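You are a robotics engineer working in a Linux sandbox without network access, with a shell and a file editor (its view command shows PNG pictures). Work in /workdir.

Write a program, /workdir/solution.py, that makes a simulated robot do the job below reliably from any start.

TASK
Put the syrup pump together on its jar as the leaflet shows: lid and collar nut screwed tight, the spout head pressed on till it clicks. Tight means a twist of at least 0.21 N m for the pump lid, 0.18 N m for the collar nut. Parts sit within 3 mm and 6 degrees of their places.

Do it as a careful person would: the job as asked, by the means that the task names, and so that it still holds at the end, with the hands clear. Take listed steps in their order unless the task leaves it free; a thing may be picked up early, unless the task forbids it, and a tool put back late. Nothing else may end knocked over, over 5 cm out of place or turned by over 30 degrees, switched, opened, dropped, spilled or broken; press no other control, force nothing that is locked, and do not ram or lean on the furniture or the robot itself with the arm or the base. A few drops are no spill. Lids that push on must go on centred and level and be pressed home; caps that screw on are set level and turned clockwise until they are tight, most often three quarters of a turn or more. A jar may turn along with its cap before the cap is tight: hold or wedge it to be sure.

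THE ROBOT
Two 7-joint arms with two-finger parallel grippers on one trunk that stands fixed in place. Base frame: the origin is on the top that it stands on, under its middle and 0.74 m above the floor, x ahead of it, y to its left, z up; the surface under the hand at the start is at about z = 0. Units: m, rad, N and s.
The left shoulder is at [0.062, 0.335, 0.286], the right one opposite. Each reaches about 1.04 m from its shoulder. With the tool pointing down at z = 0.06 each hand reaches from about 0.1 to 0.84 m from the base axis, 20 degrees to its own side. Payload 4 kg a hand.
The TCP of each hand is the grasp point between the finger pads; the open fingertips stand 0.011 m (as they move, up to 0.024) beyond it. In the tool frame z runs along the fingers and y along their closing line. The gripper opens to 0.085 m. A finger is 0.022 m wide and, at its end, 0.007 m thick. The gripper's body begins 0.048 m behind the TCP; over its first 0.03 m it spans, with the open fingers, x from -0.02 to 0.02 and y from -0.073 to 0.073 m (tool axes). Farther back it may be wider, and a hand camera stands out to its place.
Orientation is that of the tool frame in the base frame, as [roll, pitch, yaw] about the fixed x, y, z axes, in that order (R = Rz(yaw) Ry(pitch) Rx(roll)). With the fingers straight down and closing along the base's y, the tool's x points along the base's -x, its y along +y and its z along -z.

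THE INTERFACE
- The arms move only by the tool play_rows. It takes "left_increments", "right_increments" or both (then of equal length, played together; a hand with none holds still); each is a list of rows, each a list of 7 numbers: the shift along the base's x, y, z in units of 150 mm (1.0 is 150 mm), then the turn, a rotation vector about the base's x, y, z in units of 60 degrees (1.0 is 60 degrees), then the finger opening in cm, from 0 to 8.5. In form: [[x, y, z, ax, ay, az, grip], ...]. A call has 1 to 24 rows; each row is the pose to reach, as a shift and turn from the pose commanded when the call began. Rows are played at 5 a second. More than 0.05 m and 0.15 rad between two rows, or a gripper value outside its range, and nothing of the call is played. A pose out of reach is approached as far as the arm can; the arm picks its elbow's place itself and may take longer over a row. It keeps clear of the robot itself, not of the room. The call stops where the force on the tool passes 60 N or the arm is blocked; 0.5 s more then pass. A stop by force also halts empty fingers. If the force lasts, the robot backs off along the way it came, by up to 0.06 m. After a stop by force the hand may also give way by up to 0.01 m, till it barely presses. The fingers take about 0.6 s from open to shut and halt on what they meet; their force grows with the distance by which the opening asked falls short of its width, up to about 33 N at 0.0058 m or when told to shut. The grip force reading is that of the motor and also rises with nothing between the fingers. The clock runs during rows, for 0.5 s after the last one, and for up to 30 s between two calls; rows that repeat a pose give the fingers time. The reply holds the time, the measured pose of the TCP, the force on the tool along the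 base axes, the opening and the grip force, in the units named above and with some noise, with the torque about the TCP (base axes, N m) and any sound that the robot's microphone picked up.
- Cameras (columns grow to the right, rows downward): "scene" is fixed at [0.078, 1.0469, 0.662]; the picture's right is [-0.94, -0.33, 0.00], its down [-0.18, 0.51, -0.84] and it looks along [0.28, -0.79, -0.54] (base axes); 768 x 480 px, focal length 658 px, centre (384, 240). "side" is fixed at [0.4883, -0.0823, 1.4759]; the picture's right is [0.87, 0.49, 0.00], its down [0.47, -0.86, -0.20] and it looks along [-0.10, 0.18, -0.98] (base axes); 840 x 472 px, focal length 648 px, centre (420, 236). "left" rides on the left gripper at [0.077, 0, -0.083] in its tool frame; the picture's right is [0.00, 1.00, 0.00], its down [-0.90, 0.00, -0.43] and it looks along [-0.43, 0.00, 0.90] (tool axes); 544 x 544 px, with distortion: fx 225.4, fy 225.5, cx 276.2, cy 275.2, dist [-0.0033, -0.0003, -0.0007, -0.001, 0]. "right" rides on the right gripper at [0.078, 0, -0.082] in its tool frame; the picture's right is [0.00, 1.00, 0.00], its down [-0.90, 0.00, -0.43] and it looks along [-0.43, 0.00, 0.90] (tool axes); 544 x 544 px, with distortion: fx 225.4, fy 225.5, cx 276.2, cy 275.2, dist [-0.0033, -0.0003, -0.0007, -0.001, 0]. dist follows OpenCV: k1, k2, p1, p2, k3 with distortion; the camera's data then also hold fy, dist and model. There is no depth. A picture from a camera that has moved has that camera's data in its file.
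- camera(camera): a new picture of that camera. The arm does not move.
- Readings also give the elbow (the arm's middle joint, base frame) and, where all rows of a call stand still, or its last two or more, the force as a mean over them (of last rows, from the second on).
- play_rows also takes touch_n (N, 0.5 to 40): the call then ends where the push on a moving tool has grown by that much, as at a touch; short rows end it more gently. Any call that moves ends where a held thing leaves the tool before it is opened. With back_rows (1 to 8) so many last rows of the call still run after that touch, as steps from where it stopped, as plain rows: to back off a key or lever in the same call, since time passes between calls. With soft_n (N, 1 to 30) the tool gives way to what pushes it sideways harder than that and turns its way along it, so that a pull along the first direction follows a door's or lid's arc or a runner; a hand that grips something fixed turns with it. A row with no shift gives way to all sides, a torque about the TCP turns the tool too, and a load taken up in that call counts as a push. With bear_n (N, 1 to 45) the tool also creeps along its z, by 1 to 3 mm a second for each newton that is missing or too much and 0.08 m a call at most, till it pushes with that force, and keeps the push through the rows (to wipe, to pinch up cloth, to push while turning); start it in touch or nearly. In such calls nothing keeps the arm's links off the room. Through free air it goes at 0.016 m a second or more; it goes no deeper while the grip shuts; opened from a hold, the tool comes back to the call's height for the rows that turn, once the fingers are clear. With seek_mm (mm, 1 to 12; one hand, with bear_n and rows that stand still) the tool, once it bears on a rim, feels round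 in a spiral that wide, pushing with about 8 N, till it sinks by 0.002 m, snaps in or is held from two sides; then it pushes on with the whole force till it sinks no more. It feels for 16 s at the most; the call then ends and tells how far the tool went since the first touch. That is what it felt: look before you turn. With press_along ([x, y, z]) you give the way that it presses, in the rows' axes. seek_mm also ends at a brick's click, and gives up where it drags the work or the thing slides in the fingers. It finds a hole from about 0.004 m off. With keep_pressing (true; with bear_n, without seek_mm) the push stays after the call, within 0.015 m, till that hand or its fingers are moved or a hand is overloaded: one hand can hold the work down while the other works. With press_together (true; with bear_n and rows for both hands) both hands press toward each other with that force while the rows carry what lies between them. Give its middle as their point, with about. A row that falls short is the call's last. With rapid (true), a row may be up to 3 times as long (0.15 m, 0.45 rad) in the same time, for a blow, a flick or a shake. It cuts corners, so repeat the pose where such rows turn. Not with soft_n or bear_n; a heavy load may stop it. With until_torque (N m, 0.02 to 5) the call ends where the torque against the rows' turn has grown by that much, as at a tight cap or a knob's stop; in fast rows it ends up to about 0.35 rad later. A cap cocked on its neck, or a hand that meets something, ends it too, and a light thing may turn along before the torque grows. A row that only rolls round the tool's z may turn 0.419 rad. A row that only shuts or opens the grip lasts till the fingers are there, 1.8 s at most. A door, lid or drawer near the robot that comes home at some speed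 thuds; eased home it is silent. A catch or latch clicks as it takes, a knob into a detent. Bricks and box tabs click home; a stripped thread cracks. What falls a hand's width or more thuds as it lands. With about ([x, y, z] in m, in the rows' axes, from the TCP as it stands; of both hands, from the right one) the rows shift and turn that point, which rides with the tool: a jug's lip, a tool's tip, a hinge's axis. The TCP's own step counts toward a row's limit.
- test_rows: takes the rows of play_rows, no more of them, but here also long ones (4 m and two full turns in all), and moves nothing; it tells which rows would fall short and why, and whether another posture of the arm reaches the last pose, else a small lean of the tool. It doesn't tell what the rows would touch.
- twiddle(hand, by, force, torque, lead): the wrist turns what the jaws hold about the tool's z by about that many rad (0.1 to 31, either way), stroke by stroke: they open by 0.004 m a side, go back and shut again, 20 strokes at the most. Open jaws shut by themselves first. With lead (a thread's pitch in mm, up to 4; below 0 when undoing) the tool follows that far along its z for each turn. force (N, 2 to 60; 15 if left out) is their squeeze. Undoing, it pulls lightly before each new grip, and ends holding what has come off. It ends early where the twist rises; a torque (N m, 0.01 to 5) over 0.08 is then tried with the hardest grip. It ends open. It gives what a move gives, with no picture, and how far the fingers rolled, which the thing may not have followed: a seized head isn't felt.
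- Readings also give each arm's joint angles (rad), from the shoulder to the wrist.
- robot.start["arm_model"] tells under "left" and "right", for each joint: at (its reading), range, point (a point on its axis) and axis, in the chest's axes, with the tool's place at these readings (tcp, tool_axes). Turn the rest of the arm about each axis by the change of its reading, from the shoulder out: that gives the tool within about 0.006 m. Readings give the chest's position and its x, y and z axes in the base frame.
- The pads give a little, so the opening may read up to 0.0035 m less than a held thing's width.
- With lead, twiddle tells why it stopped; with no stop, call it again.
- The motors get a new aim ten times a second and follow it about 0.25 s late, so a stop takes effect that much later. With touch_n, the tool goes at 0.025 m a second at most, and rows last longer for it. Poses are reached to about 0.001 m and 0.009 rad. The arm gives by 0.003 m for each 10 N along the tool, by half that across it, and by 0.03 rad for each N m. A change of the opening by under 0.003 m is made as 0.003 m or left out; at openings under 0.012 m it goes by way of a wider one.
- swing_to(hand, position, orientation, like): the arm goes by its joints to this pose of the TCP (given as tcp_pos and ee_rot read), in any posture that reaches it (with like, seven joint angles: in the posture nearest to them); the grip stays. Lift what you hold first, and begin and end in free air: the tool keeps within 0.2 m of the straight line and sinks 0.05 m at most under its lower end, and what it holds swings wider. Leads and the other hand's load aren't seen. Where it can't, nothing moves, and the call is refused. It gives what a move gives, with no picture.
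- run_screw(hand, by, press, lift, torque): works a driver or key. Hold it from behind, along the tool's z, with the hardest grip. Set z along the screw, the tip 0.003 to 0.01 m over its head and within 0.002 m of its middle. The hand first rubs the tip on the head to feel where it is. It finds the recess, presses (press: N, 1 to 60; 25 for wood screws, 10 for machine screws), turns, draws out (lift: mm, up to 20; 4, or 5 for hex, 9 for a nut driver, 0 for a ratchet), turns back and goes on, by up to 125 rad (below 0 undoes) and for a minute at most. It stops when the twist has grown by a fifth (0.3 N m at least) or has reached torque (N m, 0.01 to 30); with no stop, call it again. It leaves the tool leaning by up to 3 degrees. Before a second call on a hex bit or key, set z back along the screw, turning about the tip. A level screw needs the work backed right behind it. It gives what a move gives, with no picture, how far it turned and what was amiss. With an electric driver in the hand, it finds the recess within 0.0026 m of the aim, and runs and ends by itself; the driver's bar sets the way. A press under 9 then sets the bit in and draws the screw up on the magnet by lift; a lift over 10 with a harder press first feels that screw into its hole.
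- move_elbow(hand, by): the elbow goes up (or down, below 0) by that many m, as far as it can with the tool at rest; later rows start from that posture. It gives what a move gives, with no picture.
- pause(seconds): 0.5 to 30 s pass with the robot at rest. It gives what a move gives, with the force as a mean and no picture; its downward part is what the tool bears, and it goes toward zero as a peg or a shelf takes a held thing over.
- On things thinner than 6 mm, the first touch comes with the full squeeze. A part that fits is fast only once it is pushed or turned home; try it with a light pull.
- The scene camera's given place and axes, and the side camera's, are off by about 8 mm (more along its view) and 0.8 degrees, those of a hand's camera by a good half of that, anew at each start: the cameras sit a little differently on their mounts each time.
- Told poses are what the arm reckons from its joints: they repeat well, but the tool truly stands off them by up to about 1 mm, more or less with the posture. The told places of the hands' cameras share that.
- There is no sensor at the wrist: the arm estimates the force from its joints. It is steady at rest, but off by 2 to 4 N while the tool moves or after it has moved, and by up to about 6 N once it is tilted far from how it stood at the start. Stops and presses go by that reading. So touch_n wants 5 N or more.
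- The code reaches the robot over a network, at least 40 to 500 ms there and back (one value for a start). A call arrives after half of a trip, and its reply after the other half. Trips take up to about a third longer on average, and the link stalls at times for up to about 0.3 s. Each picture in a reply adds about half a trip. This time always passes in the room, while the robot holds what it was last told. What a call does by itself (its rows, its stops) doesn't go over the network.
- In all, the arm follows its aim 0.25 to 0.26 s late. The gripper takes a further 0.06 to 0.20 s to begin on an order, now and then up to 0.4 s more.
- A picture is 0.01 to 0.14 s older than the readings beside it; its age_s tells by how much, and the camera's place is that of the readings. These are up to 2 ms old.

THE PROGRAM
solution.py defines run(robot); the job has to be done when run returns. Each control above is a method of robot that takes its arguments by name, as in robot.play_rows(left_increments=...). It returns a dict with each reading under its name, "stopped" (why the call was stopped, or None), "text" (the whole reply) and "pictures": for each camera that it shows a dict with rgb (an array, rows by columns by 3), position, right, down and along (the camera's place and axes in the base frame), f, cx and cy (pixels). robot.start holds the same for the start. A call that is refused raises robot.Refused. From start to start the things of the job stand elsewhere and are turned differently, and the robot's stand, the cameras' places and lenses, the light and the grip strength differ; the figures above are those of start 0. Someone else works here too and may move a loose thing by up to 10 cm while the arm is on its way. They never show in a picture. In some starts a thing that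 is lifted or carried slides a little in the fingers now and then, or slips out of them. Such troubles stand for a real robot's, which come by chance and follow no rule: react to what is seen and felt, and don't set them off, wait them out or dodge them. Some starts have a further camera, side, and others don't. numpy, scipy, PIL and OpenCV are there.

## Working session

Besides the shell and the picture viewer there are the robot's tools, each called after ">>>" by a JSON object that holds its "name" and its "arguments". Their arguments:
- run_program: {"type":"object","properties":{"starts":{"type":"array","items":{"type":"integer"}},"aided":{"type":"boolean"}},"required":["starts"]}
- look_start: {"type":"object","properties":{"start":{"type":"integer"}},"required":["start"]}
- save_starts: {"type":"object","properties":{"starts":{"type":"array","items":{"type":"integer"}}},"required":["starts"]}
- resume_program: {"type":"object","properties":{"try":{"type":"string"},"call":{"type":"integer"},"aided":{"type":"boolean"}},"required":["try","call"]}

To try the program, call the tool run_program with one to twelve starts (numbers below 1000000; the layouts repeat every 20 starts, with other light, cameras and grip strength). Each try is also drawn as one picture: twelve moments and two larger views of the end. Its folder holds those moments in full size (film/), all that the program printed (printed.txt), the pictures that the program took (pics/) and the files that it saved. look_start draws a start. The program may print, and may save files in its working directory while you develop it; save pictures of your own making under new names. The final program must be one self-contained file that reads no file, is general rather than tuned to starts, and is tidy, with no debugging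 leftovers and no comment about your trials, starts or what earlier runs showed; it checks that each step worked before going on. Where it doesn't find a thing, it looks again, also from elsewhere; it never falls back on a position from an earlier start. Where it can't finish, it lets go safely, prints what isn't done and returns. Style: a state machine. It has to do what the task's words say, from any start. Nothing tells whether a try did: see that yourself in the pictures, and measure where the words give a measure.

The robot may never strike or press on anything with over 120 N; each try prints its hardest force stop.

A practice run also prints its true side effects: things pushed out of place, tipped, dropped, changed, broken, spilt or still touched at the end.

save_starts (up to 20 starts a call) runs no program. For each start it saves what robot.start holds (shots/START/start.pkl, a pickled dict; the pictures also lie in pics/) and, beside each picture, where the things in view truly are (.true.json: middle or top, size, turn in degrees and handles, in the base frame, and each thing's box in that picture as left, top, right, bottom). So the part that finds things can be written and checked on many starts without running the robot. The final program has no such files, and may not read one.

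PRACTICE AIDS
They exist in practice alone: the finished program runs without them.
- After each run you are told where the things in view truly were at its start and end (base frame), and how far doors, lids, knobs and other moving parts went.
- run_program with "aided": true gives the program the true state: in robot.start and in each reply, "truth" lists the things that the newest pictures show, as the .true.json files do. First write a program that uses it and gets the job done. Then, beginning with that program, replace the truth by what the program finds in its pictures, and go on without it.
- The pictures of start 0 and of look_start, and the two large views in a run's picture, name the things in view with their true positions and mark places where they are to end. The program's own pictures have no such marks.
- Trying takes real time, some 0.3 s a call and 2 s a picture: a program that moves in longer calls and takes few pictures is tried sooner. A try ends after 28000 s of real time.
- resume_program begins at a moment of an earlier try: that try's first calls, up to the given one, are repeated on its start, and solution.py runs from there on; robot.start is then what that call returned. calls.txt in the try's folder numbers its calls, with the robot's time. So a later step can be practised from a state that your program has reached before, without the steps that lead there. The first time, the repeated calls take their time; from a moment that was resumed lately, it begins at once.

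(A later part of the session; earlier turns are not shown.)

```bash
cd /workdir && cat src/10_geometry.py src/15_shapes.py src/20_parts.py
```

```text
from collections import Counter, namedtuple
from functools import partial
from itertools import islice

import cv2
import numpy as np
from scipy import ndimage
from scipy.spatial.transform import Rotation

# ----------------------------------------------------------------------------
# Geometry: a pose is a 4 x 4 matrix; lengths are in metres, angles in radians
# ----------------------------------------------------------------------------

UP = np.array([0.0, 0.0, 1.0])
DEGREE = np.pi / 180
inverse = np.linalg.inv


class Setback(Exception):
    """A step did not work out; the state machine takes a fresh look and tries again."""


def length(v):
    return np.linalg.norm(v, axis=-1)


def unit(v):
    v = np.asarray(v, float)
    return v / np.maximum(length(v), 1e-12)[..., None]


def wrap(angle):
    return (angle + np.pi) % (2 * np.pi) - np.pi


def heading(angle):
    return np.stack([np.cos(angle), np.sin(angle), np.zeros_like(angle, float)], axis=-1)


def pose_of(position=(0, 0, 0), axes=np.eye(3)):
    pose = np.eye(4)
    pose[:3, :3], pose[:3, 3] = axes, position
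    return pose


def shift(x=0.0, y=0.0, z=0.0):
    return pose_of((x, y, z))


def turn(x=0.0, y=0.0, z=0.0):
    return pose_of(axes=Rotation.from_rotvec((x, y, z)).as_matrix())


def pose_along(position, axis):
    """A pose whose z is the given axis and whose y is level."""
    z = unit(axis)
    y = unit(np.cross(UP, z)) if abs(z[2]) < 0.999999 else np.array([0.0, 1.0, 0.0])
    return pose_of(position, np.column_stack([np.cross(y, z), y, z]))


def yaw_of(pose):
    return np.arctan2(pose[1, 0], pose[0, 0])


def lean_of(pose):
    return np.arccos(np.clip(pose[2, 2], -1, 1))


def transform(pose, points):
    return np.asarray(points) @ pose[:3, :3].T + pose[:3, 3]


def transform_all(poses, points):
    """The points as each pose of a stack places them."""
    return points @ np.swapaxes(poses[:, :3, :3], 1, 2) + poses[:, None, :3, 3]


def gap(start, end):
    """The shift and the rotation vector that lead from one pose (or stack of poses) to another."""
    rotation = end[..., :3, :3] @ np.swapaxes(start[..., :3, :3], -1, -2)
    return end[..., :3, 3] - start[..., :3, 3], Rotation.from_matrix(rotation).as_rotvec()


def moved(pose, offset, rotation=(0, 0, 0)):
    return pose_of(pose[:3, 3] + offset, Rotation.from_rotvec(rotation).as_matrix() @ pose[:3, :3])


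def between(start, end, count):
    """Evenly spaced poses after start, up to and with end."""
    offset, rotation = gap(start, end)
    share = np.arange(1, count + 1)[:, None] / count
    poses = np.tile(np.eye(4), (count, 1, 1))
    poses[:, :3, 3] = start[:3, 3] + share * offset
    poses[:, :3, :3] = Rotation.from_rotvec(share * rotation).as_matrix() @ start[:3, :3]
    return poses


POINT_DOWN = turn(y=np.pi)


class Cylinder:
    """A solid cylinder that stands on the origin of a pose, along its z."""

    def __init__(self, pose, radius, low, high):
        self.pose, self.into, self.radius, self.low, self.high = pose, inverse(pose), radius, low, high

    def hull(self):
        around = self.radius * heading(np.arange(16) * np.pi / 8)
        return transform(self.pose, np.vstack([around + UP * self.low, around + UP * self.high]))

    def distance(self, points):
        local = transform(self.into, points)
        radial = np.hypot(local[..., 0], local[..., 1]) - self.radius
        axial = np.maximum(self.low - local[..., 2], local[..., 2] - self.high)
        outside = np.hypot(np.maximum(radial, 0), np.maximum(axial, 0))
        return outside + np.minimum(np.maximum(radial, axial), 0)


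class Box:
    """A solid box between two corners, in the axes of a pose."""

    def __init__(self, pose, low, high):
        self.pose, self.into, self.low, self.high = pose, inverse(pose), np.array(low), np.array(high)

    def hull(self):
        return transform(self.pose, np.where(list(np.ndindex(2, 2, 2)), self.high, self.low))

    def distance(self, points):
        local = transform(self.into, points)
        beyond = np.maximum(self.low - local, local - self.high)
        return length(np.maximum(beyond, 0)) + np.minimum(beyond.max(axis=-1), 0)


# ----------------------------------------------------------------------------
# Shapes as a camera sees them. edges(eye, spacing) gives points and tangents on the lines that
# may show, and hides(points, eye) tells which points lie behind the shape. skin holds points on
# its surface, hulls convex bodies that cover it, and solids the same for keeping clear of it.
# ----------------------------------------------------------------------------

def circle(radius, height, count):
    out = heading((np.arange(count) + 0.5) * 2 * np.pi / count)
    return out * radius + UP * height, np.cross(UP, out)


def line(start, end, spacing):
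    count = int(np.clip(length(end - start) / spacing, 1, 40))
    share = (np.arange(count)[:, None] + 0.5) / count
    return start + share * (end - start), np.tile(unit(end - start), (count, 1))


def joined(pieces):
    return [np.concatenate(item) for item in zip(*pieces)]


SPHERE = np.vstack([circle(np.sin(angle), np.cos(angle), 8)[0] for angle in np.arange(5) * np.pi / 4])


class Lathe:
    """A turned body; its outline's (radius, height) corners, in mm, run up the outside and down the bore."""

    def __init__(self, outline, pose=np.eye(4)):
        self.outline, self.pose, self.into = outline, pose, inverse(pose)
        self.corners = np.array(outline, float) / 1000
        self.runs = np.roll(self.corners, -1, axis=0) - self.corners
        drums = [(max(r, r + dr), z, z + dz) for (r, z), (dr, dz) in zip(self.corners, self.runs) if dz > 0]
        middles = self.corners + self.runs / 2
        areas = np.cumsum(middles[:, 0] * length(self.runs))
        spots = np.interp((np.arange(60) + 0.5) / 60, np.r_[0, areas / areas[-1]], np.arange(len(areas) + 1))
        radius, height = (self.corners[spots.astype(int)] + self.runs[spots.astype(int)] * (spots % 1)[:, None]).T
        self.skin = transform(pose, heading(2.4 * np.arange(60)) * radius[:, None] + UP * height[:, None])
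        self.solids = [Cylinder(pose, *drum) for drum in drums]
        self.hulls = [solid.hull() for solid in self.solids]

    def edges(self, eye, spacing):
        eye = transform(self.into, eye)
        pieces = [circle(r, z, int(np.clip(2 * np.pi * r / spacing, 8, 100))) for r, z in self.corners if r > 0]
        for (r, z), (dr, dz) in zip(self.corners, self.runs):
            graze = (r + dr / dz * (eye[2] - z)) / (length(eye[:2]) + 1e-9) if dz > spacing / 2 else 1
            if abs(graze) < 1:
                for out in heading(np.arctan2(eye[1], eye[0]) + np.arccos(graze) * np.array([-1, 1])):
                    pieces.append(line(out * r + UP * z, out * (r + dr) + UP * (z + dz), spacing))
        points, tangents = joined(pieces)
        return transform(self.pose, points), tangents @ self.pose[:3, :3].T

    def hides(self, points, eye):
        points = transform(self.into, points)
        rays = unit(transform(self.into, eye) - points)
        rise = np.where(np.abs(rays[:, 2:]) < 1e-4, 1e-4, rays[:, 2:])
        (r, z), (dr, dz) = self.corners.T, self.runs.T
        first, more = (z - points[:, 2:]) / rise, dz / rise
        flat, lean, away = [np.sum(a[:, :2] * b[:, :2], axis=1)[:, None]
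                            for a, b in ((rays, rays), (rays, points), (points, points))]
        a = flat * more ** 2 - dr ** 2 + 1e-18
        b = (lean + flat * first) * more - r * dr
        discriminant = b ** 2 - a * (away + 2 * lean * first + flat * first ** 2 - r ** 2)
        share = (np.sqrt(np.abs(discriminant)) * np.array([-1, 1])[:, None, None] - b) / a
        return ((discriminant > 0) & (share > 0) & (share < 1) & (first + share * more > 0.0003)).any(axis=(0, 2))


class Globe:
    """A mirror ball that rests on the origin: beside its rim it shows the line where it mirrors the horizon."""

    def __init__(self, radius):
        self.radius = radius / 1000
        self.centre = UP * self.radius
        self.skin = self.centre + 0.45 * self.radius * np.vstack([np.eye(3), -np.eye(3)])
        self.hulls = [self.centre + self.radius * SPHERE]
        self.solids = [Cylinder(np.eye(4), self.radius, 0, 2 * self.radius)]

    def edges(self, eye, spacing):
        towards = unit(eye - self.centre)
        around, onward = circle(1, 0, int(np.clip(2 * np.pi * self.radius / spacing, 12, 60)))
        axes = pose_along(self.centre, towards)[:3, :3]
        normals = unit(towards + around)
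        return joined([(self.centre + self.radius * around @ axes.T, onward @ axes.T),
                       (self.centre + self.radius * normals, unit(np.cross(np.cross(normals, onward), normals)))])

    def hides(self, points, eye):
        rays, towards = unit(eye - points), self.centre - points
        return (np.sum(rays * towards, axis=1) > 0) & (length(np.cross(rays, towards)) < 0.97 * self.radius)


class Wire:
    """A round wire or tube of a radius, along a course of points; both in mm."""

    def __init__(self, course, radius):
        self.course, self.radius = np.array(course, float) / 1000, radius / 1000
        self.marks = np.r_[0, np.cumsum(length(np.diff(self.course, axis=0)))]
        self.core, self.skin = self.sample(1.5 * self.radius)[0], self.sample(self.marks[-1] / 40)[0]
        self.hulls = [(self.skin[:, None] + self.radius * np.vstack([np.eye(3), -np.eye(3)])).reshape(-1, 3)]
        self.solids = [Box(np.eye(4), self.hulls[0].min(axis=0), self.hulls[0].max(axis=0))]

    def sample(self, spacing):
        marks = np.arange(spacing / 2, self.marks[-1], spacing)
        points = np.column_stack([np.interp(marks, self.marks, axis) for axis in self.course.T])
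        return points, unit(np.diff(self.course, axis=0))[np.searchsorted(self.marks, marks) - 1]

    def edges(self, eye, spacing):
        points, tangents = self.sample(max(spacing, self.marks[-1] / 150))
        aside = self.radius * unit(np.cross(tangents, eye - points))
        return np.vstack([points + aside, points - aside]), np.vstack([tangents, tangents])

    def hides(self, points, eye):
        rays = unit(eye - points)
        ahead = rays @ self.core.T - np.sum(rays * points, axis=1)[:, None]
        apart = np.sum(self.core ** 2, axis=1) - 2 * points @ self.core.T + np.sum(points ** 2, axis=1)[:, None]
        return ((ahead > self.radius) & (apart - ahead ** 2 < (0.95 * self.radius) ** 2)).any(axis=1)


class Lines:
    """Straight edges, as pairs of ends in mm; they hide nothing."""

    def __init__(self, ends):
        self.ends = np.array(ends, float) / 1000
        self.skin = self.ends.reshape(-1, 3)
        self.hulls, self.solids = [self.skin], []

    def edges(self, eye, spacing):
        return joined([line(start, end, spacing) for start, end in self.ends])

    def hides(self, points, eye):
        return np.zeros(len(points), bool)


class Panel(Lines):
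    """A flat rectangle, given by its corners in turn."""

    def __init__(self, corners):
        super().__init__(list(zip(corners, corners[1:] + corners[:1])))
        self.origin, self.sides = self.ends[0, 0], self.ends[:2, 1] - self.ends[:2, 0]
        self.skin = self.origin + (np.array(list(np.ndindex(9, 7))) + 0.5) / (9, 7) @ self.sides
        axes = np.vstack([self.sides, unit(np.cross(*self.sides))])
        self.into = inverse(axes)
        self.solids = [Box(pose_of(self.origin, unit(axes).T), (0, 0, -0.008), (*length(self.sides), 0))]

    def hides(self, points, eye):
        points, eye = (points - self.origin) @ self.into, (eye - self.origin) @ self.into
        crossing = points[:, :2] + (eye[:2] - points[:, :2]) * points[:, 2:] / (points[:, 2:] - eye[2] + 1e-12)
        return (points[:, 2] * np.sign(eye[2]) < -0.001) & (np.abs(crossing - 0.5) < 0.5).all(axis=1)


# ----------------------------------------------------------------------------
# The things of the job. A thing's frame has its origin in the middle of its foot, z up as it is built in.
# Dimensions in this table are in mm and degrees.
# ----------------------------------------------------------------------------

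class Thing:
    """Something to find and keep clear of.

    Its first shape is its main body, which has the colour and is twice size wide.
    rests are the ways in which it can lie, as roll and pitch. clarity is the share of its
    edges and colour that a picture can show: polished steel mirrors the top and shows little.
    """

    def __init__(self, name, colour, size, shapes, rests=((0, 0),), solids=(), clarity=0.72):
        self.name, self.colour, self.size, self.shapes, self.clarity = name, colour, size / 1000, shapes, clarity
        self.rests = [turn(y=pitch * DEGREE) @ turn(x=roll * DEGREE) for roll, pitch in rests]
        self.solids = solids or [solid for shape in shapes for solid in shape.solids]
        self.hulls = [hull for shape in shapes for hull in shape.hulls]
        self.corners, self.cloud = np.vstack(self.hulls), np.vstack([shape.skin for shape in shapes])
        coloured = [shapes[0], *[shape for shape in shapes[1:] if isinstance(shape, Wire)]]
        self.skin = np.vstack([shape.skin for shape in coloured])
        self.body = np.vstack([hull for shape in coloured for hull in shape.hulls])
        self.round = all(isinstance(shape, (Lathe, Globe)) for shape in shapes)
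        self.centre = shapes[0].skin.mean(axis=0) * (UP if self.round else 1)
        self.height, self.reach = self.corners[:, 2].max(), length(self.corners - self.centre).max()

    def resting(self, attitude, spot):
        """The pose in which it rests in that attitude, with its centre over the spot."""
        lowest = transform(attitude, self.corners)[:, 2].min()
        return pose_of(spot - transform(attitude, self.centre) * (1, 1, 0) - UP * lowest) @ attitude


class Part(Thing):
    """A part of the pump.

    grips are the width and height of the places to pinch it, the best first. The heights of its foot over
    the top are: release, the highest at which to let go; landing, where it comes to rest; seat, when it is home.
    turns is how often it goes round on its thread from landing to seat.
    """

    def __init__(self, *looks, grips, release, seat, landing=None, turns=0, **more):
        super().__init__(*looks, **more)
        self.grips, self.thread = np.array(grips) / 1000, 2 * np.pi * turns
        self.release, self.seat, self.landing = release / 1000, seat / 1000, (landing or seat) / 1000


def spring_course():
    turns = np.linspace(0, 9, 217)
    return heading(2 * np.pi * turns) * 9.2 + UP * np.interp(turns, (0, 1, 8, 9), (1.1, 2.4, 42.6, 43.9))[:, None]


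def peg(x, radius, top, bore=0):
    return Lathe([(radius, 8), (radius, top), (bore, top), (bore, 8)], shift(x / 1000))


def on_sheet(x, up):
    """A point of the leaflet's sloping sheet, which faces -y."""
    return x, up * np.cos(60 * DEGREE) - 96, up * np.sin(60 * DEGREE) + 1


JAR = Thing("syrup jar", "grey", 54,
            [Lathe([(0, 0), (65, 0), (66, 12), (54, 18), (54, 115), (52.5, 115), (52.5, 8), (0, 8)])])
RACK = Thing("drain rack", "green", 35,
             [*[Panel([(-110, -35, z), (110, -35, z), (110, 35, z), (-110, 35, z)]) for z in (8, 0)],
              peg(85, 12, 54, 6), peg(25, 15, 20, 11.5), peg(-30, 7, 22), peg(-85, 9, 20, 5)])
RACK_SOCKET = shift(0.025, 0, 0.008)
LEAFLET = Thing("leaflet", "white", 100,
                [Panel([on_sheet(-210, 0), on_sheet(210, 0), on_sheet(210, 305), on_sheet(-210, 305)]),
                 Lines([(on_sheet(x, 9), on_sheet(x, 272)) for x in (-101.5, 0, 101.5)]
                       + [(on_sheet(-203, up), on_sheet(203, up)) for up in (96.5, 184.5, 272)])], clarity=0.62)
LEAFLET.solids.append(Box(np.eye(4), (-0.21, 0.045, 0), (0.21, 0.1, 0.24)))

LID = Part("pump lid", "grey", 58,
           [Lathe([(57, 0), (58, 13.3), (25.8, 13.3), (25.8, 27.3), (18.1, 27.3), (18.1, 43.3),
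                   (15.2, 43.3), (15.2, 11), (55, 11), (55, 0)])],
           rests=[(0, 0), (0, 180), (0, 143)], clarity=0.82, grips=[(51.6, 21), (36.2, 36)],
           release=113, landing=111, seat=105, turns=1.5)
BARREL = Part("pump barrel", "white", 15,
              [Lathe([(5, 0), (5, 53.3), (14.1, 63.7), (14.1, 130.3), (18.1, 130.3), (18.1, 139),
                      (12.2, 139), (11, 136), (11, 68), (3, 68), (3, 0)])],
              rests=[(0, 85), (0, 180)], grips=[(28.2, 112), (28.2, 96), (28.2, 80)], release=72, seat=18)
BALL = Part("valve ball", "grey", 6, [Globe(7)], clarity=0.52, grips=[(14, 7)], release=163, seat=84)
SPRING = Part("pump spring", "grey", 10, [Wire(spring_course(), 0.9)], solids=[Cylinder(np.eye(4), 0.0101, 0, 0.045)],
              rests=[(0, 0), (0, 90)], clarity=0.56, grips=[(20.2, 36), (20.2, 26)], release=146, seat=86)
PLUNGER = Part("pump plunger", "black", 9,
               [Lathe([(0, 0), (10.3, 0), (10.3, 15.5), (0, 15.5)]), Lathe([(5, 15.5), (5, 89), (3.4, 92.3), (0, 92.3), (0, 15.5)])],
               rests=[(0, 0), (0, 93)], clarity=0.37, grips=[(10, 78), (10, 60)], release=135, seat=131)
BUSH = Part("guide bush", "blue", 15,
            [Lathe([(10.3, 0), (10.3, 8.1), (16.9, 8.1), (16.9, 11.3), (8.9, 11.3), (8.9, 25), (5.4, 25.3), (5.4, 0)])],
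            rests=[(0, 0), (0, 180), (0, 120), (0, 51)], grips=[(17.8, 19), (33.8, 9.7), (20.6, 1.5)], release=151, seat=149)
NUT = Part("collar nut", "black", 25, [Lathe([(25.3, 0), (25.3, 27.3), (9.9, 27.3), (9.9, 23.4), (20.5, 23.4), (20.5, 0)])],
           rests=[(0, 0), (0, 180), (0, 90)], grips=[(50.6, 22), (50.6, 12), (50.6, 25.5)],
           release=147, landing=145.2, seat=136.3, turns=3)
RING = Part("portion ring", "yellow", 12, [Lathe([(11.8, 0), (11.8, 16.2), (5.4, 16.2), (5.4, 0)])],
            rests=[(0, 0), (0, 90)], grips=[(23.6, 8)], release=200, seat=174)
SPOUT = Part("spout head", "red", 19,
             [Lathe([(16.5, 0), (18.9, 2.2), (18.9, 21.8), (16, 26.3), (0, 26.3), (0, 13), (5, 13), (5, 0)]),
              Wire([(19, 0, 17.2), (71, 0, 16.8), (78.6, 0, 8)], 4.9)],
             rests=[(0, 0), (180, 0), (90, 10), (-90, 10)], grips=[(37.8, 15)], release=221, landing=219, seat=210)

STEPS = [LID, BARREL, BALL, SPRING, PLUNGER, BUSH, NUT, RING, SPOUT]
DRIVEN, IN_BORE = (LID, NUT, SPOUT), (BALL, SPRING)
THINGS = [JAR, LEAFLET, LID, RACK, NUT, BARREL, SPOUT, BUSH, RING, PLUNGER, SPRING, BALL]


class World:
    """Where things are thought to be. stacked holds the parts on the jar, each with its pose on it."""

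    FAR = 0.14

    def __init__(self, arms):
        self.poses, self.stacked = {}, {}
        self.posts = [Cylinder(pose_of(arm.base), 0.05, 0, 0.30) for arm in arms] + [
            Cylinder(np.eye(4), 0.055, 0, 0.1), Box(np.eye(4), (-0.1, -0.04, 0.07), (0.085, 0.04, 0.115)),
            Cylinder(shift(z=0.1) @ turn(y=-15 * DEGREE), 0.03, 0, 1.0)]
        self.top = None
        self.walls = [(np.array([1, 0, 0]), 0.6), (np.array([0, -1, 0]), 0.45)]

    def put(self, thing, pose):
        self.poses[thing] = pose
        if thing is JAR:
            self.poses.update({part: pose @ place for part, place in self.stacked.items()})

    def take(self, thing):
        self.poses.pop(thing, None)
        self.stacked.pop(thing, None)

    def stack(self, part, place):
        self.stacked[part] = place
        self.put(JAR, self.poses[JAR])

    def pump(self):
        """The jar with the turned parts that show on it, as one thing."""
        shapes = [Lathe(shape.outline, place) for part, place in self.stacked.items()
                  for shape in part.shapes if isinstance(shape, Lathe)]
        return Thing(JAR.name, JAR.colour, 1000 * JAR.size, JAR.shapes + shapes)

    def others(self, thing):
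        """The things that may stand in front of it, with their poses."""
        own = [thing, *self.stacked] if thing is JAR else [thing]
        return [(other, pose) for other, pose in self.poses.items() if other not in own]

    def place_wall(self):
        """The room's wall runs along the edge of the top that the leaflet turns its back to."""
        back = self.poses[LEAFLET][:3, 1]
        normal = np.sign(back) * (np.abs(back) == np.abs(back).max())
        self.walls = [(normal, (self.top @ normal[:2]).max() - 0.01)]

    def distance(self, points, skip=(), top=True):
        """How far each point is from the nearest thing, up to FAR."""
        flat = points.reshape(-1, 3)
        room = np.min([*[post.distance(flat) for post in self.posts],
                       *[limit - flat @ normal for normal, limit in self.walls]], axis=0)
        room = np.minimum(room, np.minimum(flat[:, 2], self.FAR) if top else self.FAR)
        for thing, pose in self.poses.items():
            near = np.flatnonzero(length(flat - transform(pose, thing.centre)) < thing.reach + np.maximum(room, 0))
            if thing not in skip and len(near):
                local = transform(inverse(pose), flat[near])
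                room[near] = np.min([room[near], *[solid.distance(local) for solid in thing.solids]], axis=0)
        return room.reshape(points.shape[:-1])
```

```bash
cd /workdir && cat src/30_arm.py src/40_planner.py
```

```text
# ----------------------------------------------------------------------------
# The arms: kinematics, body and the calls that move them
# ----------------------------------------------------------------------------

FULL_OPENING = 0.085
ROW_STEP, ROW_TURN, ROWS_PER_CALL = 0.046, 0.14, 24
JOINT_STEP, JOINT_MARGIN = 0.15, 0.06
GIVE = 0.0003  # metres that the arm yields for each newton along the tool
NO_LOAD = np.zeros((0, 4))


def tip_depth(opening):
    """How far the fingertips stand beyond the TCP; the fingers swing on an arc."""
    return np.sqrt(0.0571 ** 2 - (opening / 2 - 0.0051) ** 2) - 0.0327


def hand_spheres(opening):
    """Rows of x, y, z and radius, in the tool frame, that cover the gripper and its cameras; the large ones first."""
    tip, half = tip_depth(opening), opening / 2
    central = [(0, 0, -0.100, 0.042), (0, 0, -0.140, 0.046), (0.085, 0, -0.093, 0.028), (0.055, 0, -0.112, 0.022),
               (0, 0, -0.062, 0.014)]
    paired = [(0.060, 0.026, -0.168, 0.028), (0, 0.054, -0.085, 0.021), (0, half + 0.022, tip - 0.060, 0.018),
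              (0, half + 0.0075, tip - 0.014, 0.0075), (0, 0.020, -0.073, 0.025), (0, half + 0.0075, tip - 0.028, 0.0075),
              *[(x, half + 0.013, tip - 0.048, 0.012) for x in (-0.005, 0.005)],
              *[(x, half + 0.0035, tip - back, 0.0035) for x in (-0.0075, 0.0075) for back in (0.0035, 0.013, 0.023, 0.034)],
              (0, half + 0.0035, tip - 0.0035, 0.0035)]
    return np.array(central + [(x, side * y, z, radius) for x, y, z, radius in paired for side in (1, -1)])


class Arm:
    """One arm: its model, its last readings and the pose that it was last told."""

    # Spheres along the links: from joint, to joint, share of the way, radius.
    LINKS = np.array([(1, 3, 0.4, 0.055), (1, 3, 0.6, 0.055), (1, 3, 0.8, 0.06), (1, 3, 1.0, 0.07),
                      (3, 5, 0.25, 0.055), (3, 5, 0.5, 0.05), (3, 5, 0.75, 0.05), (3, 5, 1.0, 0.06),
                      (5, 6, 0.4, 0.052), (5, 6, 0.75, 0.048)])
    HAND = np.array([(0, 0.03, -0.015, 0.036), (0, -0.03, -0.015, 0.036), (0, 0.04, -0.07, 0.045), (0, -0.04, -0.07, 0.045),
                     (0, 0, -0.13, 0.05), (0.08, 0, -0.095, 0.034), (0.055, 0, -0.168, 0.05)])

    def __init__(self, name, start):
        model = start["arm_model"][name]
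        chest = pose_of(start["chest position"], np.transpose(start["chest axes"]))
        self.name = name
        self.rest = np.array(model["at"])
        self.low, self.high = np.transpose(model["range"])
        self.points = transform(chest, model["point"])
        self.axes = unit(np.array(model["axis"]) @ chest[:3, :3].T)
        self.cross = np.cross(self.axes[:, None], -np.eye(3))
        self.tool = chest @ pose_of(model["tcp"], Rotation.from_matrix(np.transpose(model["tool_axes"])).as_matrix())
        self.base = self.points[0] * (1, 1, 0)
        self.read(start)
        self.aim, self.aim_readings, self.order = self.pose, 1, FULL_OPENING
        self.load = NO_LOAD

    def read(self, reply):
        axes = Rotation.from_euler("xyz", reply[self.name + "_ee_rot"]).as_matrix()
        self.pose = pose_of(reply[self.name + "_tcp_pos"], axes)
        self.joints = np.array(reply[self.name + "_joint angles"])
        self.opening = reply[self.name + "_gripper_width"]
        self.force = np.array(reply.get(self.name + "_mean force", reply[self.name + "_ft_force"]))
        self.torque = np.array(reply[self.name + "_ft_torque"])

    def forward(self, joints):
        """For rows of joint angles: the tool poses, and each joint's point and axis."""
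        count = len(joints)
        rotation, origin = np.tile(np.eye(3), (count, 1, 1)), np.zeros((count, 3))
        points, axes = np.empty((count, 7, 3)), np.empty((count, 7, 3))
        for i, cross in enumerate(self.cross):
            points[:, i], axes[:, i] = rotation @ self.points[i] + origin, rotation @ self.axes[i]
            angle = (joints[:, i] - self.rest[i])[:, None, None]
            rotation = rotation @ (np.eye(3) + np.sin(angle) * cross + (1 - np.cos(angle)) * (cross @ cross))
            origin = points[:, i] - rotation @ self.points[i]
        poses = np.tile(np.eye(4), (count, 1, 1))
        poses[:, :3, :3], poses[:, :3, 3] = rotation @ self.tool[:3, :3], rotation @ self.tool[:3, 3] + origin
        return poses, points, axes

    def solve(self, joints, goals, rounds=8):
        """Go to the goals by the least joint motion, as the arm does; gives joints and whether they got there."""
        for _ in range(rounds):
            poses, points, axes = self.forward(joints)
            error = np.hstack(gap(poses, goals))
            jacobian = np.concatenate([np.cross(axes, poses[:, None, :3, 3] - points), axes], axis=2)
            normal = np.swapaxes(jacobian, 1, 2) @ jacobian + 2e-5 * np.eye(6)
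            step = (jacobian @ np.linalg.solve(normal, error[..., None]))[..., 0]
            joints = joints + step / np.maximum(1, np.abs(step).max(axis=1, keepdims=True) / 0.3)
        return joints, (np.abs(error).max(axis=1) < 0.003) & (self.slack(joints) > JOINT_MARGIN)

    def slack(self, joints):
        """How far each posture is from a joint's end or from a stretched elbow."""
        return np.minimum(np.minimum(joints - self.low, self.high - joints).min(axis=-1), joints[..., 3] - 0.2)

    def postures(self, goals, swivels=(0.0,)):
        """Elbow-up postures for each goal, by swivel and wrist flip: (goals, kinds, 7), and which are good."""
        straight, points, axes = (item[0] for item in self.forward(np.zeros((1, 7))))
        sense = np.sign(axes[:, 2])
        upper, fore, hand = np.diff([points[1, 2], points[3, 2], points[5, 2], straight[2, 3]])
        shape = (len(goals), 2 * len(swivels))
        goals = np.repeat(goals, shape[1], axis=0)
        swivel = np.tile(np.repeat(swivels, 2), shape[0])
        flip = np.tile([1, -1], len(goals) // 2)

        wrist = goals[:, :3, 3] - hand * goals[:, :3, 2] - self.base - UP * points[1, 2]
        bend = np.arccos(np.clip((length(wrist) ** 2 - upper ** 2 - fore ** 2) / (2 * upper * fore), -0.9, 0.99))
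        radius = length(wrist[:, :2])
        aside = np.arcsin(np.clip(fore * np.sin(bend) * np.sin(swivel) / radius, -0.95, 0.95))
        joints = np.zeros((len(goals), 7))
        joints[:, 0] = sense[0] * wrap(np.arctan2(wrist[:, 1], wrist[:, 0]) - aside)
        joints[:, 1] = (np.arctan2(radius * np.cos(aside), wrist[:, 2])
                        - np.arctan2(fore * np.sin(bend) * np.cos(swivel), upper + fore * np.cos(bend)))
        joints[:, 2], joints[:, 3] = sense[2] * swivel, bend

        poses, _, axes = self.forward(joints)
        basis = np.stack([np.cross(axes[:, 5], poses[:, :3, 2]), axes[:, 5], poses[:, :3, 2]], axis=2)
        rest = np.swapaxes(basis, 1, 2) @ goals[:, :3, :3] @ np.swapaxes(poses[:, :3, :3], 1, 2) @ basis
        joints[:, 4] = sense[4] * np.arctan2(flip * rest[:, 1, 2], flip * rest[:, 0, 2])
        joints[:, 5] = flip * np.arccos(np.clip(rest[:, 2, 2], -1, 1))
        joints[:, 6] = sense[6] * np.arctan2(flip * rest[:, 2, 1], -flip * rest[:, 2, 0])
        joints, good = self.solve(joints, goals)
        return joints.reshape(*shape, 7), good.reshape(shape)

    def link_spheres(self, points):
        first, second = self.LINKS[:, 0].astype(int), self.LINKS[:, 1].astype(int)
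        return points[:, first] + self.LINKS[:, 2:3] * (points[:, second] - points[:, first]), self.LINKS[:, 3]

    def outline(self, joints):
        """Centres, for each posture, and radii of a few spheres that cover the whole arm; the last seven are the hand."""
        poses, points, _ = self.forward(joints)
        centres, radii = self.link_spheres(points)
        shoulder = np.stack([points[:, 1], 0.8 * points[:, 1] + 0.2 * points[:, 3]], axis=1)
        return (np.concatenate([shoulder, centres, transform_all(poses, self.HAND[:, :3])], axis=1),
                np.r_[0.072, 0.058, radii, self.HAND[:, 3]])


class Rig:
    """The robot's controls, in terms of poses."""

    def __init__(self, robot):
        self.robot = robot
        self.arms = [Arm(name, robot.start) for name in ("left", "right")]

    def other(self, arm):
        return self.arms[arm is self.arms[0]]

    def call(self, control, **arguments):
        try:
            reply = getattr(self.robot, control)(**arguments)
        except self.robot.Refused as refusal:
            raise Setback(f"{control} was refused: {refusal}") from refusal
        if "left_tcp_pos" in reply:
            for arm in self.arms:
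                arm.read(reply)
        return reply

    def special(self, control, arm, **arguments):
        """Use a control that steers the hand by itself."""
        reply = self.call(control, hand=arm.name, **arguments)
        arm.aim, arm.aim_readings = arm.pose, 0
        return reply

    def play(self, arm, path, **options):
        """Play rows of poses; tells whether all were played, and gives the last reply."""
        for first in range(0, len(path), ROWS_PER_CALL):
            chunk = np.asarray(path[first:first + ROWS_PER_CALL])
            offset, rotation = gap(arm.aim, chunk)
            rows = np.column_stack([offset / 0.15, rotation / (60 * DEGREE), np.full(len(chunk), 100 * arm.order)])
            reply = self.call("play_rows", **{arm.name + "_increments": rows.tolist()}, **options)
            whole = not reply["stopped"] and not any(words in reply["text"] for words in ("out of reach", "would meet"))
            self.track_aim(arm, chunk[-1], whole, options)
            if not whole:
                break
        return whole, reply

    @staticmethod
    def track_aim(arm, told, whole, options):
        """Rows count from the commanded pose: follow it, and learn it better from the readings after free moves."""
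        offset, rotation = gap(arm.aim, told)
        if not whole and "touch_n" in options:
            share = gap(arm.aim, arm.pose)[0] @ offset / (offset @ offset + 1e-12)
            arm.aim, arm.aim_readings = moved(arm.aim, share * offset, share * rotation), 0
        elif not whole:
            arm.aim, arm.aim_readings = arm.pose, 0
        elif "bear_n" in options:
            arm.aim, arm.aim_readings = moved(told, UP * (arm.pose[2, 3] - told[2, 3] - GIVE * options["bear_n"])), 0
        elif (length(offset) > 0.004 or length(rotation) > 0.1) and length(arm.force) < 7:
            arm.aim_readings += 1
            arm.aim = moved(told, *np.divide(gap(told, arm.pose), arm.aim_readings))
        else:
            arm.aim = told

    def glide(self, arm, *goals, step=ROW_STEP, **options):
        """Move in straight lines through the goals."""
        path = []
        for start, goal in zip([arm.aim, *goals], goals):
            offset, rotation = gap(start, goal)
            path.extend(between(start, goal, 1 + int(max(length(offset) / step, length(rotation) / ROW_TURN))))
        return self.play(arm, path, **options)

    @staticmethod
    def insist(outcome):
        """Raise a setback unless the move went all the way."""
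        whole, reply = outcome
        if not whole:
            raise Setback("a move ended early: " + (reply["stopped"] or "out of reach"))

    def stay(self, arm, rows=1, **options):
        return self.play(arm, [arm.aim] * rows, **options)[1]

    def set_fingers(self, arm, opening):
        arm.order = float(np.clip(opening, 0, FULL_OPENING))
        self.stay(arm, 2)

    def picture(self, arm):
        self.stay(arm)
        return self.call("camera", camera=arm.name)["pictures"][arm.name]


# ----------------------------------------------------------------------------
# Planning: postures and ways that keep clear of everything known
# ----------------------------------------------------------------------------

SWIVELS = (0.0, 0.6, -0.6, 1.1, -1.1)
TRAVEL_MARGIN = 0.025
EXITS = np.vstack([np.outer((0, 0.05, 0.1, 0.16, 0.22, 0.3, 0.4), UP),
                   *[0.11 * heading(np.arange(6) * np.pi / 3) + UP * rise for rise in (0.02, 0.14, 0.28)]])


class NoWay(Setback):
    """No clear way was found; nothing has moved."""


def as_rows(start, path, postures):
    """Thin a finely sampled path out to rows as long as the robot allows, and as slow as keeps the elbow where foreseen."""
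    offset, rotation = gap(np.concatenate([start[None], path[:-1]]), path)
    swiftest = np.abs(np.diff(postures, axis=0)).max(axis=1)
    effort = np.cumsum(np.max([length(offset) / ROW_STEP, length(rotation) / ROW_TURN, swiftest / JOINT_STEP], axis=0))
    count = int(effort[-1]) + 1
    rows = []
    for mark in np.arange(1, count + 1) * effort[-1] / count:
        i = min(np.searchsorted(effort, mark), len(path) - 1)
        before, spent = (path[i - 1], effort[i - 1]) if i else (start, 0.0)
        share = (mark - spent) / max(effort[i] - spent, 1e-9)
        rows.append(moved(before, share * offset[i], share * rotation[i]))
    return rows


def spaces_between(centres, radii, others, other_radii):
    """For a stack of sets of spheres: how far each sphere is from the nearest of the other spheres."""
    return (length(centres[:, :, None] - others[:, None]) - radii[:, None] - other_radii).min(axis=2)


class Planner:
    """Chooses postures and ways, and has the rig follow them."""

    def __init__(self, rig, world):
        self.rig, self.world = rig, world

    def hand_room(self, poses, opening, load=NO_LOAD, **among):
        """For each tool pose the distance of each sphere of hand and load from the things in the room."""
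        spheres = np.vstack([hand_spheres(opening), load])
        return self.world.distance(transform_all(poses, spheres[:, :3]), **among) - spheres[:, 3]

    def hand_clearance(self, poses, opening, load=NO_LOAD, **among):
        return self.hand_room(poses, opening, load, **among).min(axis=1)

    def arm_clearance(self, arm, joints, alone=False):
        """Least distance of the links from the room, and of links and hand from the robot, for each posture.

        With alone, the other arm is taken to be away but for its shoulder.
        """
        centres, radii = arm.outline(joints)
        other = self.rig.other(arm)
        others, other_radii = other.outline(other.joints[None])
        count = 1 if alone else len(other_radii)
        return np.hstack([self.world.distance(centres[:, 2:-7]) - radii[2:-7],
                          spaces_between(centres[:, 9:], radii[9:], centres[:, :4], radii[:4]),
                          spaces_between(centres[:, 2:], radii[2:], others[:, :count], other_radii[:count])]).min(axis=1)

    def strain(self, arm, joints, alone=False):
        """How awkward each posture is; infinite where it would touch something."""
        room = self.arm_clearance(arm, joints, alone)
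        elbow = arm.forward(joints)[1][:, 3, 2]
        cost = (2 * np.maximum(0, 0.45 - arm.slack(joints)) + 15 * np.maximum(0, 0.06 - room)
                + 3 * np.maximum(0, 0.35 - np.abs(joints[:, 5])) + 0.3 * (joints[:, 5] < 0)
                + 2 * np.maximum(0, 0.55 - elbow) + 0.1 * np.abs(joints[:, 2]))
        return np.where(room > (0.022 if alone else 0.012), cost, np.inf)

    def ease(self, arm, *stations):
        """For stacks of poses passed in turn: the strain of the best posture for each, with the other arm away."""
        joints, good = arm.postures(stations[0], SWIVELS[:3])
        kinds = good.shape[1]
        cost = np.full(good.size, np.inf)
        index = np.flatnonzero(good)
        joints, worst = joints.reshape(-1, 7)[index], np.zeros(len(index))
        for station in stations if len(index) else ():
            joints, good = arm.solve(joints, station[index // kinds], 5)
            worst = np.maximum(worst, np.where(good, self.strain(arm, joints, alone=True), np.inf))
        cost[index] = worst
        trespass = np.maximum(0, 0.42 - length((stations[-1][:, :3, 3] - self.rig.other(arm).base)[:, :2]))
        return cost.reshape(-1, kinds).min(axis=1) + 8 * trespass

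    def follow(self, arm, joints, paths):
        """Predict the postures along equally long paths: (paths, poses, 7), and which paths can be followed."""
        track, good = [], np.ones(len(paths), bool)
        for i in range(paths.shape[1]):
            before = joints
            joints, reached = arm.solve(joints, paths[:, i], 3)
            good &= reached | (arm.slack(joints) > arm.slack(before) - 0.002) & (i < 8)
            good &= np.abs(joints - before).max(axis=1) < 0.6
            track.append(joints)
        return np.stack(track, axis=1), good

    def clear_test(self, arm, goal):
        """A test for paths to the goal: hand and load keep their margin, or near the ends what room they have there."""
        opening, ends = max(arm.opening, arm.order), np.array([arm.aim, goal])
        at_ends = np.minimum(self.hand_room(ends, opening, arm.load), 0.01) - 0.002

        def clear(paths):
            poses = paths.reshape(-1, 4, 4)
            away = np.maximum(0, length(poses[:, None, :3, 3] - ends[:, :3, 3]) - 0.04)
            needed = np.minimum(TRAVEL_MARGIN, (at_ends + 0.15 * away[..., None]).min(axis=1))
            return (self.hand_room(poses, opening, arm.load) >= needed).reshape(len(paths), -1).all(axis=1)
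        return clear

    @staticmethod
    def exits(arm, pose, postures, clear):
        """Clear straight lines from a pose into free air: their poses, the postures at their ends, and their cost."""
        lines = np.array([between(pose, shift(*offset) @ pose, 5) for offset in EXITS])
        for line_, offset in zip(lines[clear(lines)], EXITS[clear(lines)]):
            joints, good = arm.solve(postures, np.tile(line_[-1], (len(postures), 1, 1)))
            if good.any() or not offset.any():
                yield line_, joints[good] if good.any() else joints, length(offset) + 3 * length(offset[:2])

    def ways(self, arm, goal, headroom):
        """Clear ways out, across and in to the goal: 40 poses and 30 postures across for each.

        Short ones that keep the headroom over the pump come first, since someone may have moved it.
        """
        ends, good = arm.postures(goal[None], SWIVELS)
        direct, reached = arm.solve(arm.joints[None], goal[None], 15)
        ends = np.vstack([ends[good], direct[reached]])
        if not len(ends):
            return
        clear = self.clear_test(arm, goal)
        floor = 0 if headroom is None else self.world.pump().height + headroom
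        spheres = np.vstack([hand_spheres(arm.opening), arm.load])
        outs, ins = list(self.exits(arm, arm.aim, arm.joints[None], clear)), list(self.exits(arm, goal, ends, clear))

        def cost(pair):
            lowest = [(transform(line_[-1], spheres[:, :3])[:, 2] - spheres[:, 3]).min() for line_, _, _ in pair]
            return sum(item[2] for item in pair) + 5 * np.maximum(0, floor - np.array(lowest)).sum()

        for (out, begin, _), (in_, over, _) in sorted(((a, b) for a in outs for b in ins), key=cost):
            across = begin + np.linspace(0, 1, 31)[1:, None] * (over - begin)[:, None]
            poses = arm.forward(across.reshape(-1, 7))[0].reshape(-1, 30, 4, 4)
            poses[:, -1] = in_[-1]
            good = clear(poses[:, 2::5])
            if good.any():
                good[good] = clear(poses[good])
            if good.any():
                yield np.array([[*out, *middle, *in_[-2::-1], goal] for middle in poses[good]]), across[good]

    def best_way(self, arm, goal, then, swinging, bearable=np.inf):
        """The poses of a way that the arm can follow and go on from, and its postures; or None."""
        onward = [pose for start, end in zip([goal, *then], then) for pose in between(start, end, 3)]
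        allowed = min(0.012, self.arm_clearance(arm, arm.joints[None])[0] - 0.002)
        headroom = 0.08 if swinging else 0.015 if length(gap(arm.aim, goal)[0][:2]) > 0.1 else None
        for paths, across in islice(self.ways(arm, goal, headroom), 16):
            paths = np.array([[*path, *onward] for path in paths])
            if swinging:
                track, good = self.follow(arm, across[:, -1], paths[:, 35:])
                track = np.concatenate([across, track], axis=1)
            else:
                track, good = self.follow(arm, np.tile(arm.joints, (len(paths), 1)), paths)
            strain = self.strain(arm, track[:, -1])
            good &= strain < bearable
            for i in np.argsort(strain + 0.1 * np.abs(np.diff(track, axis=1)).max(axis=2).sum(axis=1)):
                if good[i] and self.arm_clearance(arm, track[i]).min() > allowed:
                    return paths[i, :40], across[i] if swinging else np.vstack([arm.joints, track[i, :40]])
        return None

    def raise_elbow(self, arm):
        """Least-motion moves let the elbow drift sideways; bring it back up where that is clear, and tell if so."""
        joints, good = arm.postures(arm.pose[None])
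        best = min(joints[good], key=lambda item: np.abs(item - arm.joints)[4:].max(), default=arm.joints)
        rise = np.diff(arm.forward(np.array([arm.joints, best]))[1][:, 3, 2])[0]
        on_the_way = arm.joints + np.linspace(0.2, 1, 5)[:, None] * (best - arm.joints)
        if rise < 0.03 or np.abs(best - arm.joints).max() > 1.8 or self.arm_clearance(arm, on_the_way).min() < 0.03:
            return False
        self.rig.special("move_elbow", arm, by=float(rise - 0.004))
        return True

    def travel(self, arm, goal, then=()):
        """Take the hand to the goal through free air, in a posture that can go on to further poses."""
        postures, good = arm.postures(np.array([goal, *then][-1:]), SWIVELS)
        bearable = 1.0 + self.strain(arm, postures[good]).min(initial=np.inf)
        way = self.best_way(arm, goal, then, False, bearable)
        if way is None and self.raise_elbow(arm):
            way = self.best_way(arm, goal, then, False, bearable)
        swing = None if way else self.best_way(arm, goal, then, True, bearable)
        if swing:
            self.swing(arm, *swing)
            return
        way = way or self.best_way(arm, goal, then, False)
        if way is None:
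            raise NoWay(f"no clear way for the {arm.name} hand")
        self.rig.insist(self.rig.play(arm, as_rows(arm.aim, *way)))

    def swing(self, arm, path, postures):
        """Follow a way, and change the arm's posture while going across."""
        self.rig.insist(self.rig.glide(arm, path[4]))
        reply = self.rig.special("swing_to", arm, position=path[34, :3, 3].tolist(), like=postures[-1].tolist(),
                                 orientation=Rotation.from_matrix(path[34, :3, :3]).as_euler("xyz").tolist())
        self.rig.insist((not reply["stopped"], reply))
        self.rig.insist(self.rig.glide(arm, path[-1]))

    def park(self, arm, busy_at=()):
        """Hold the hand high by its own shoulder, out of the way of the other hand going to these poses."""
        places = np.array([pose_of(arm.base + heading(angle) * radius + UP * 0.45) @ turn(z=angle + np.pi) @ POINT_DOWN
                           for radius in (0.25, 0.34) for angle in np.arange(-8, 9) * np.pi / 12])
        joints, good = (item[:, 0] for item in arm.postures(places))
        way = length(places[:, :3, 3] - arm.aim[:3, 3])
        cost = np.where(good, self.strain(arm, joints, alone=True), np.inf) + 0.5 * way + 0.3 * (way > 0.01)
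        cost[self.hand_clearance(places, FULL_OPENING) < TRAVEL_MARGIN] = np.inf
        busy = self.rig.other(arm)
        postures = [busy.joints]
        if len(busy_at):
            reaching, good = busy.postures(np.array(busy_at))
            postures += [*reaching[good], (reaching[good][:1].sum(axis=0) + busy.joints) / (1 + good.any())]
        centres, radii = busy.outline(np.array(postures))
        spaces = spaces_between(*arm.outline(joints), centres.reshape(1, -1, 3), np.tile(radii, len(postures)))
        cost += 5 * np.maximum(0, 0.16 - spaces).sum(axis=1)
        self.try_in_turn([(arm, places[i]) for i in np.argsort(cost)[:4] if np.isfinite(cost[i])])

    def visit(self, arms, poses, costs=0.0, tidy=True):
        """Take one of the hands to one of the poses, whichever is easiest; gives that arm."""
        costs = np.where(self.hand_clearance(poses, FULL_OPENING) > 0.02, costs, np.inf)
        options = []
        for arm in arms:
            offset, rotation = gap(np.tile(arm.aim, (len(poses), 1, 1)), poses)
            total = costs + self.ease(arm, poses) + 2 * length(offset) + 0.2 * length(rotation)
            options += [(total[i], arm, poses[i]) for i in np.flatnonzero(np.isfinite(total))]
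        return self.try_in_turn([option[1:] for option in sorted(options, key=lambda option: option[0])[:4]], tidy)

    def try_in_turn(self, options, tidy=False, then=()):
        """Travel to the first (arm, pose) to which there is a way; tidy parks the other arm first."""
        for arm, pose in options:
            try:
                if tidy:
                    self.park(self.rig.other(arm), [pose])
                if length(np.array(gap(arm.aim, pose))).max() > 0.02 or len(then):
                    self.travel(arm, pose, then)
                return arm
            except NoWay:
                continue
        raise NoWay("none of the wanted poses can be reached")
```

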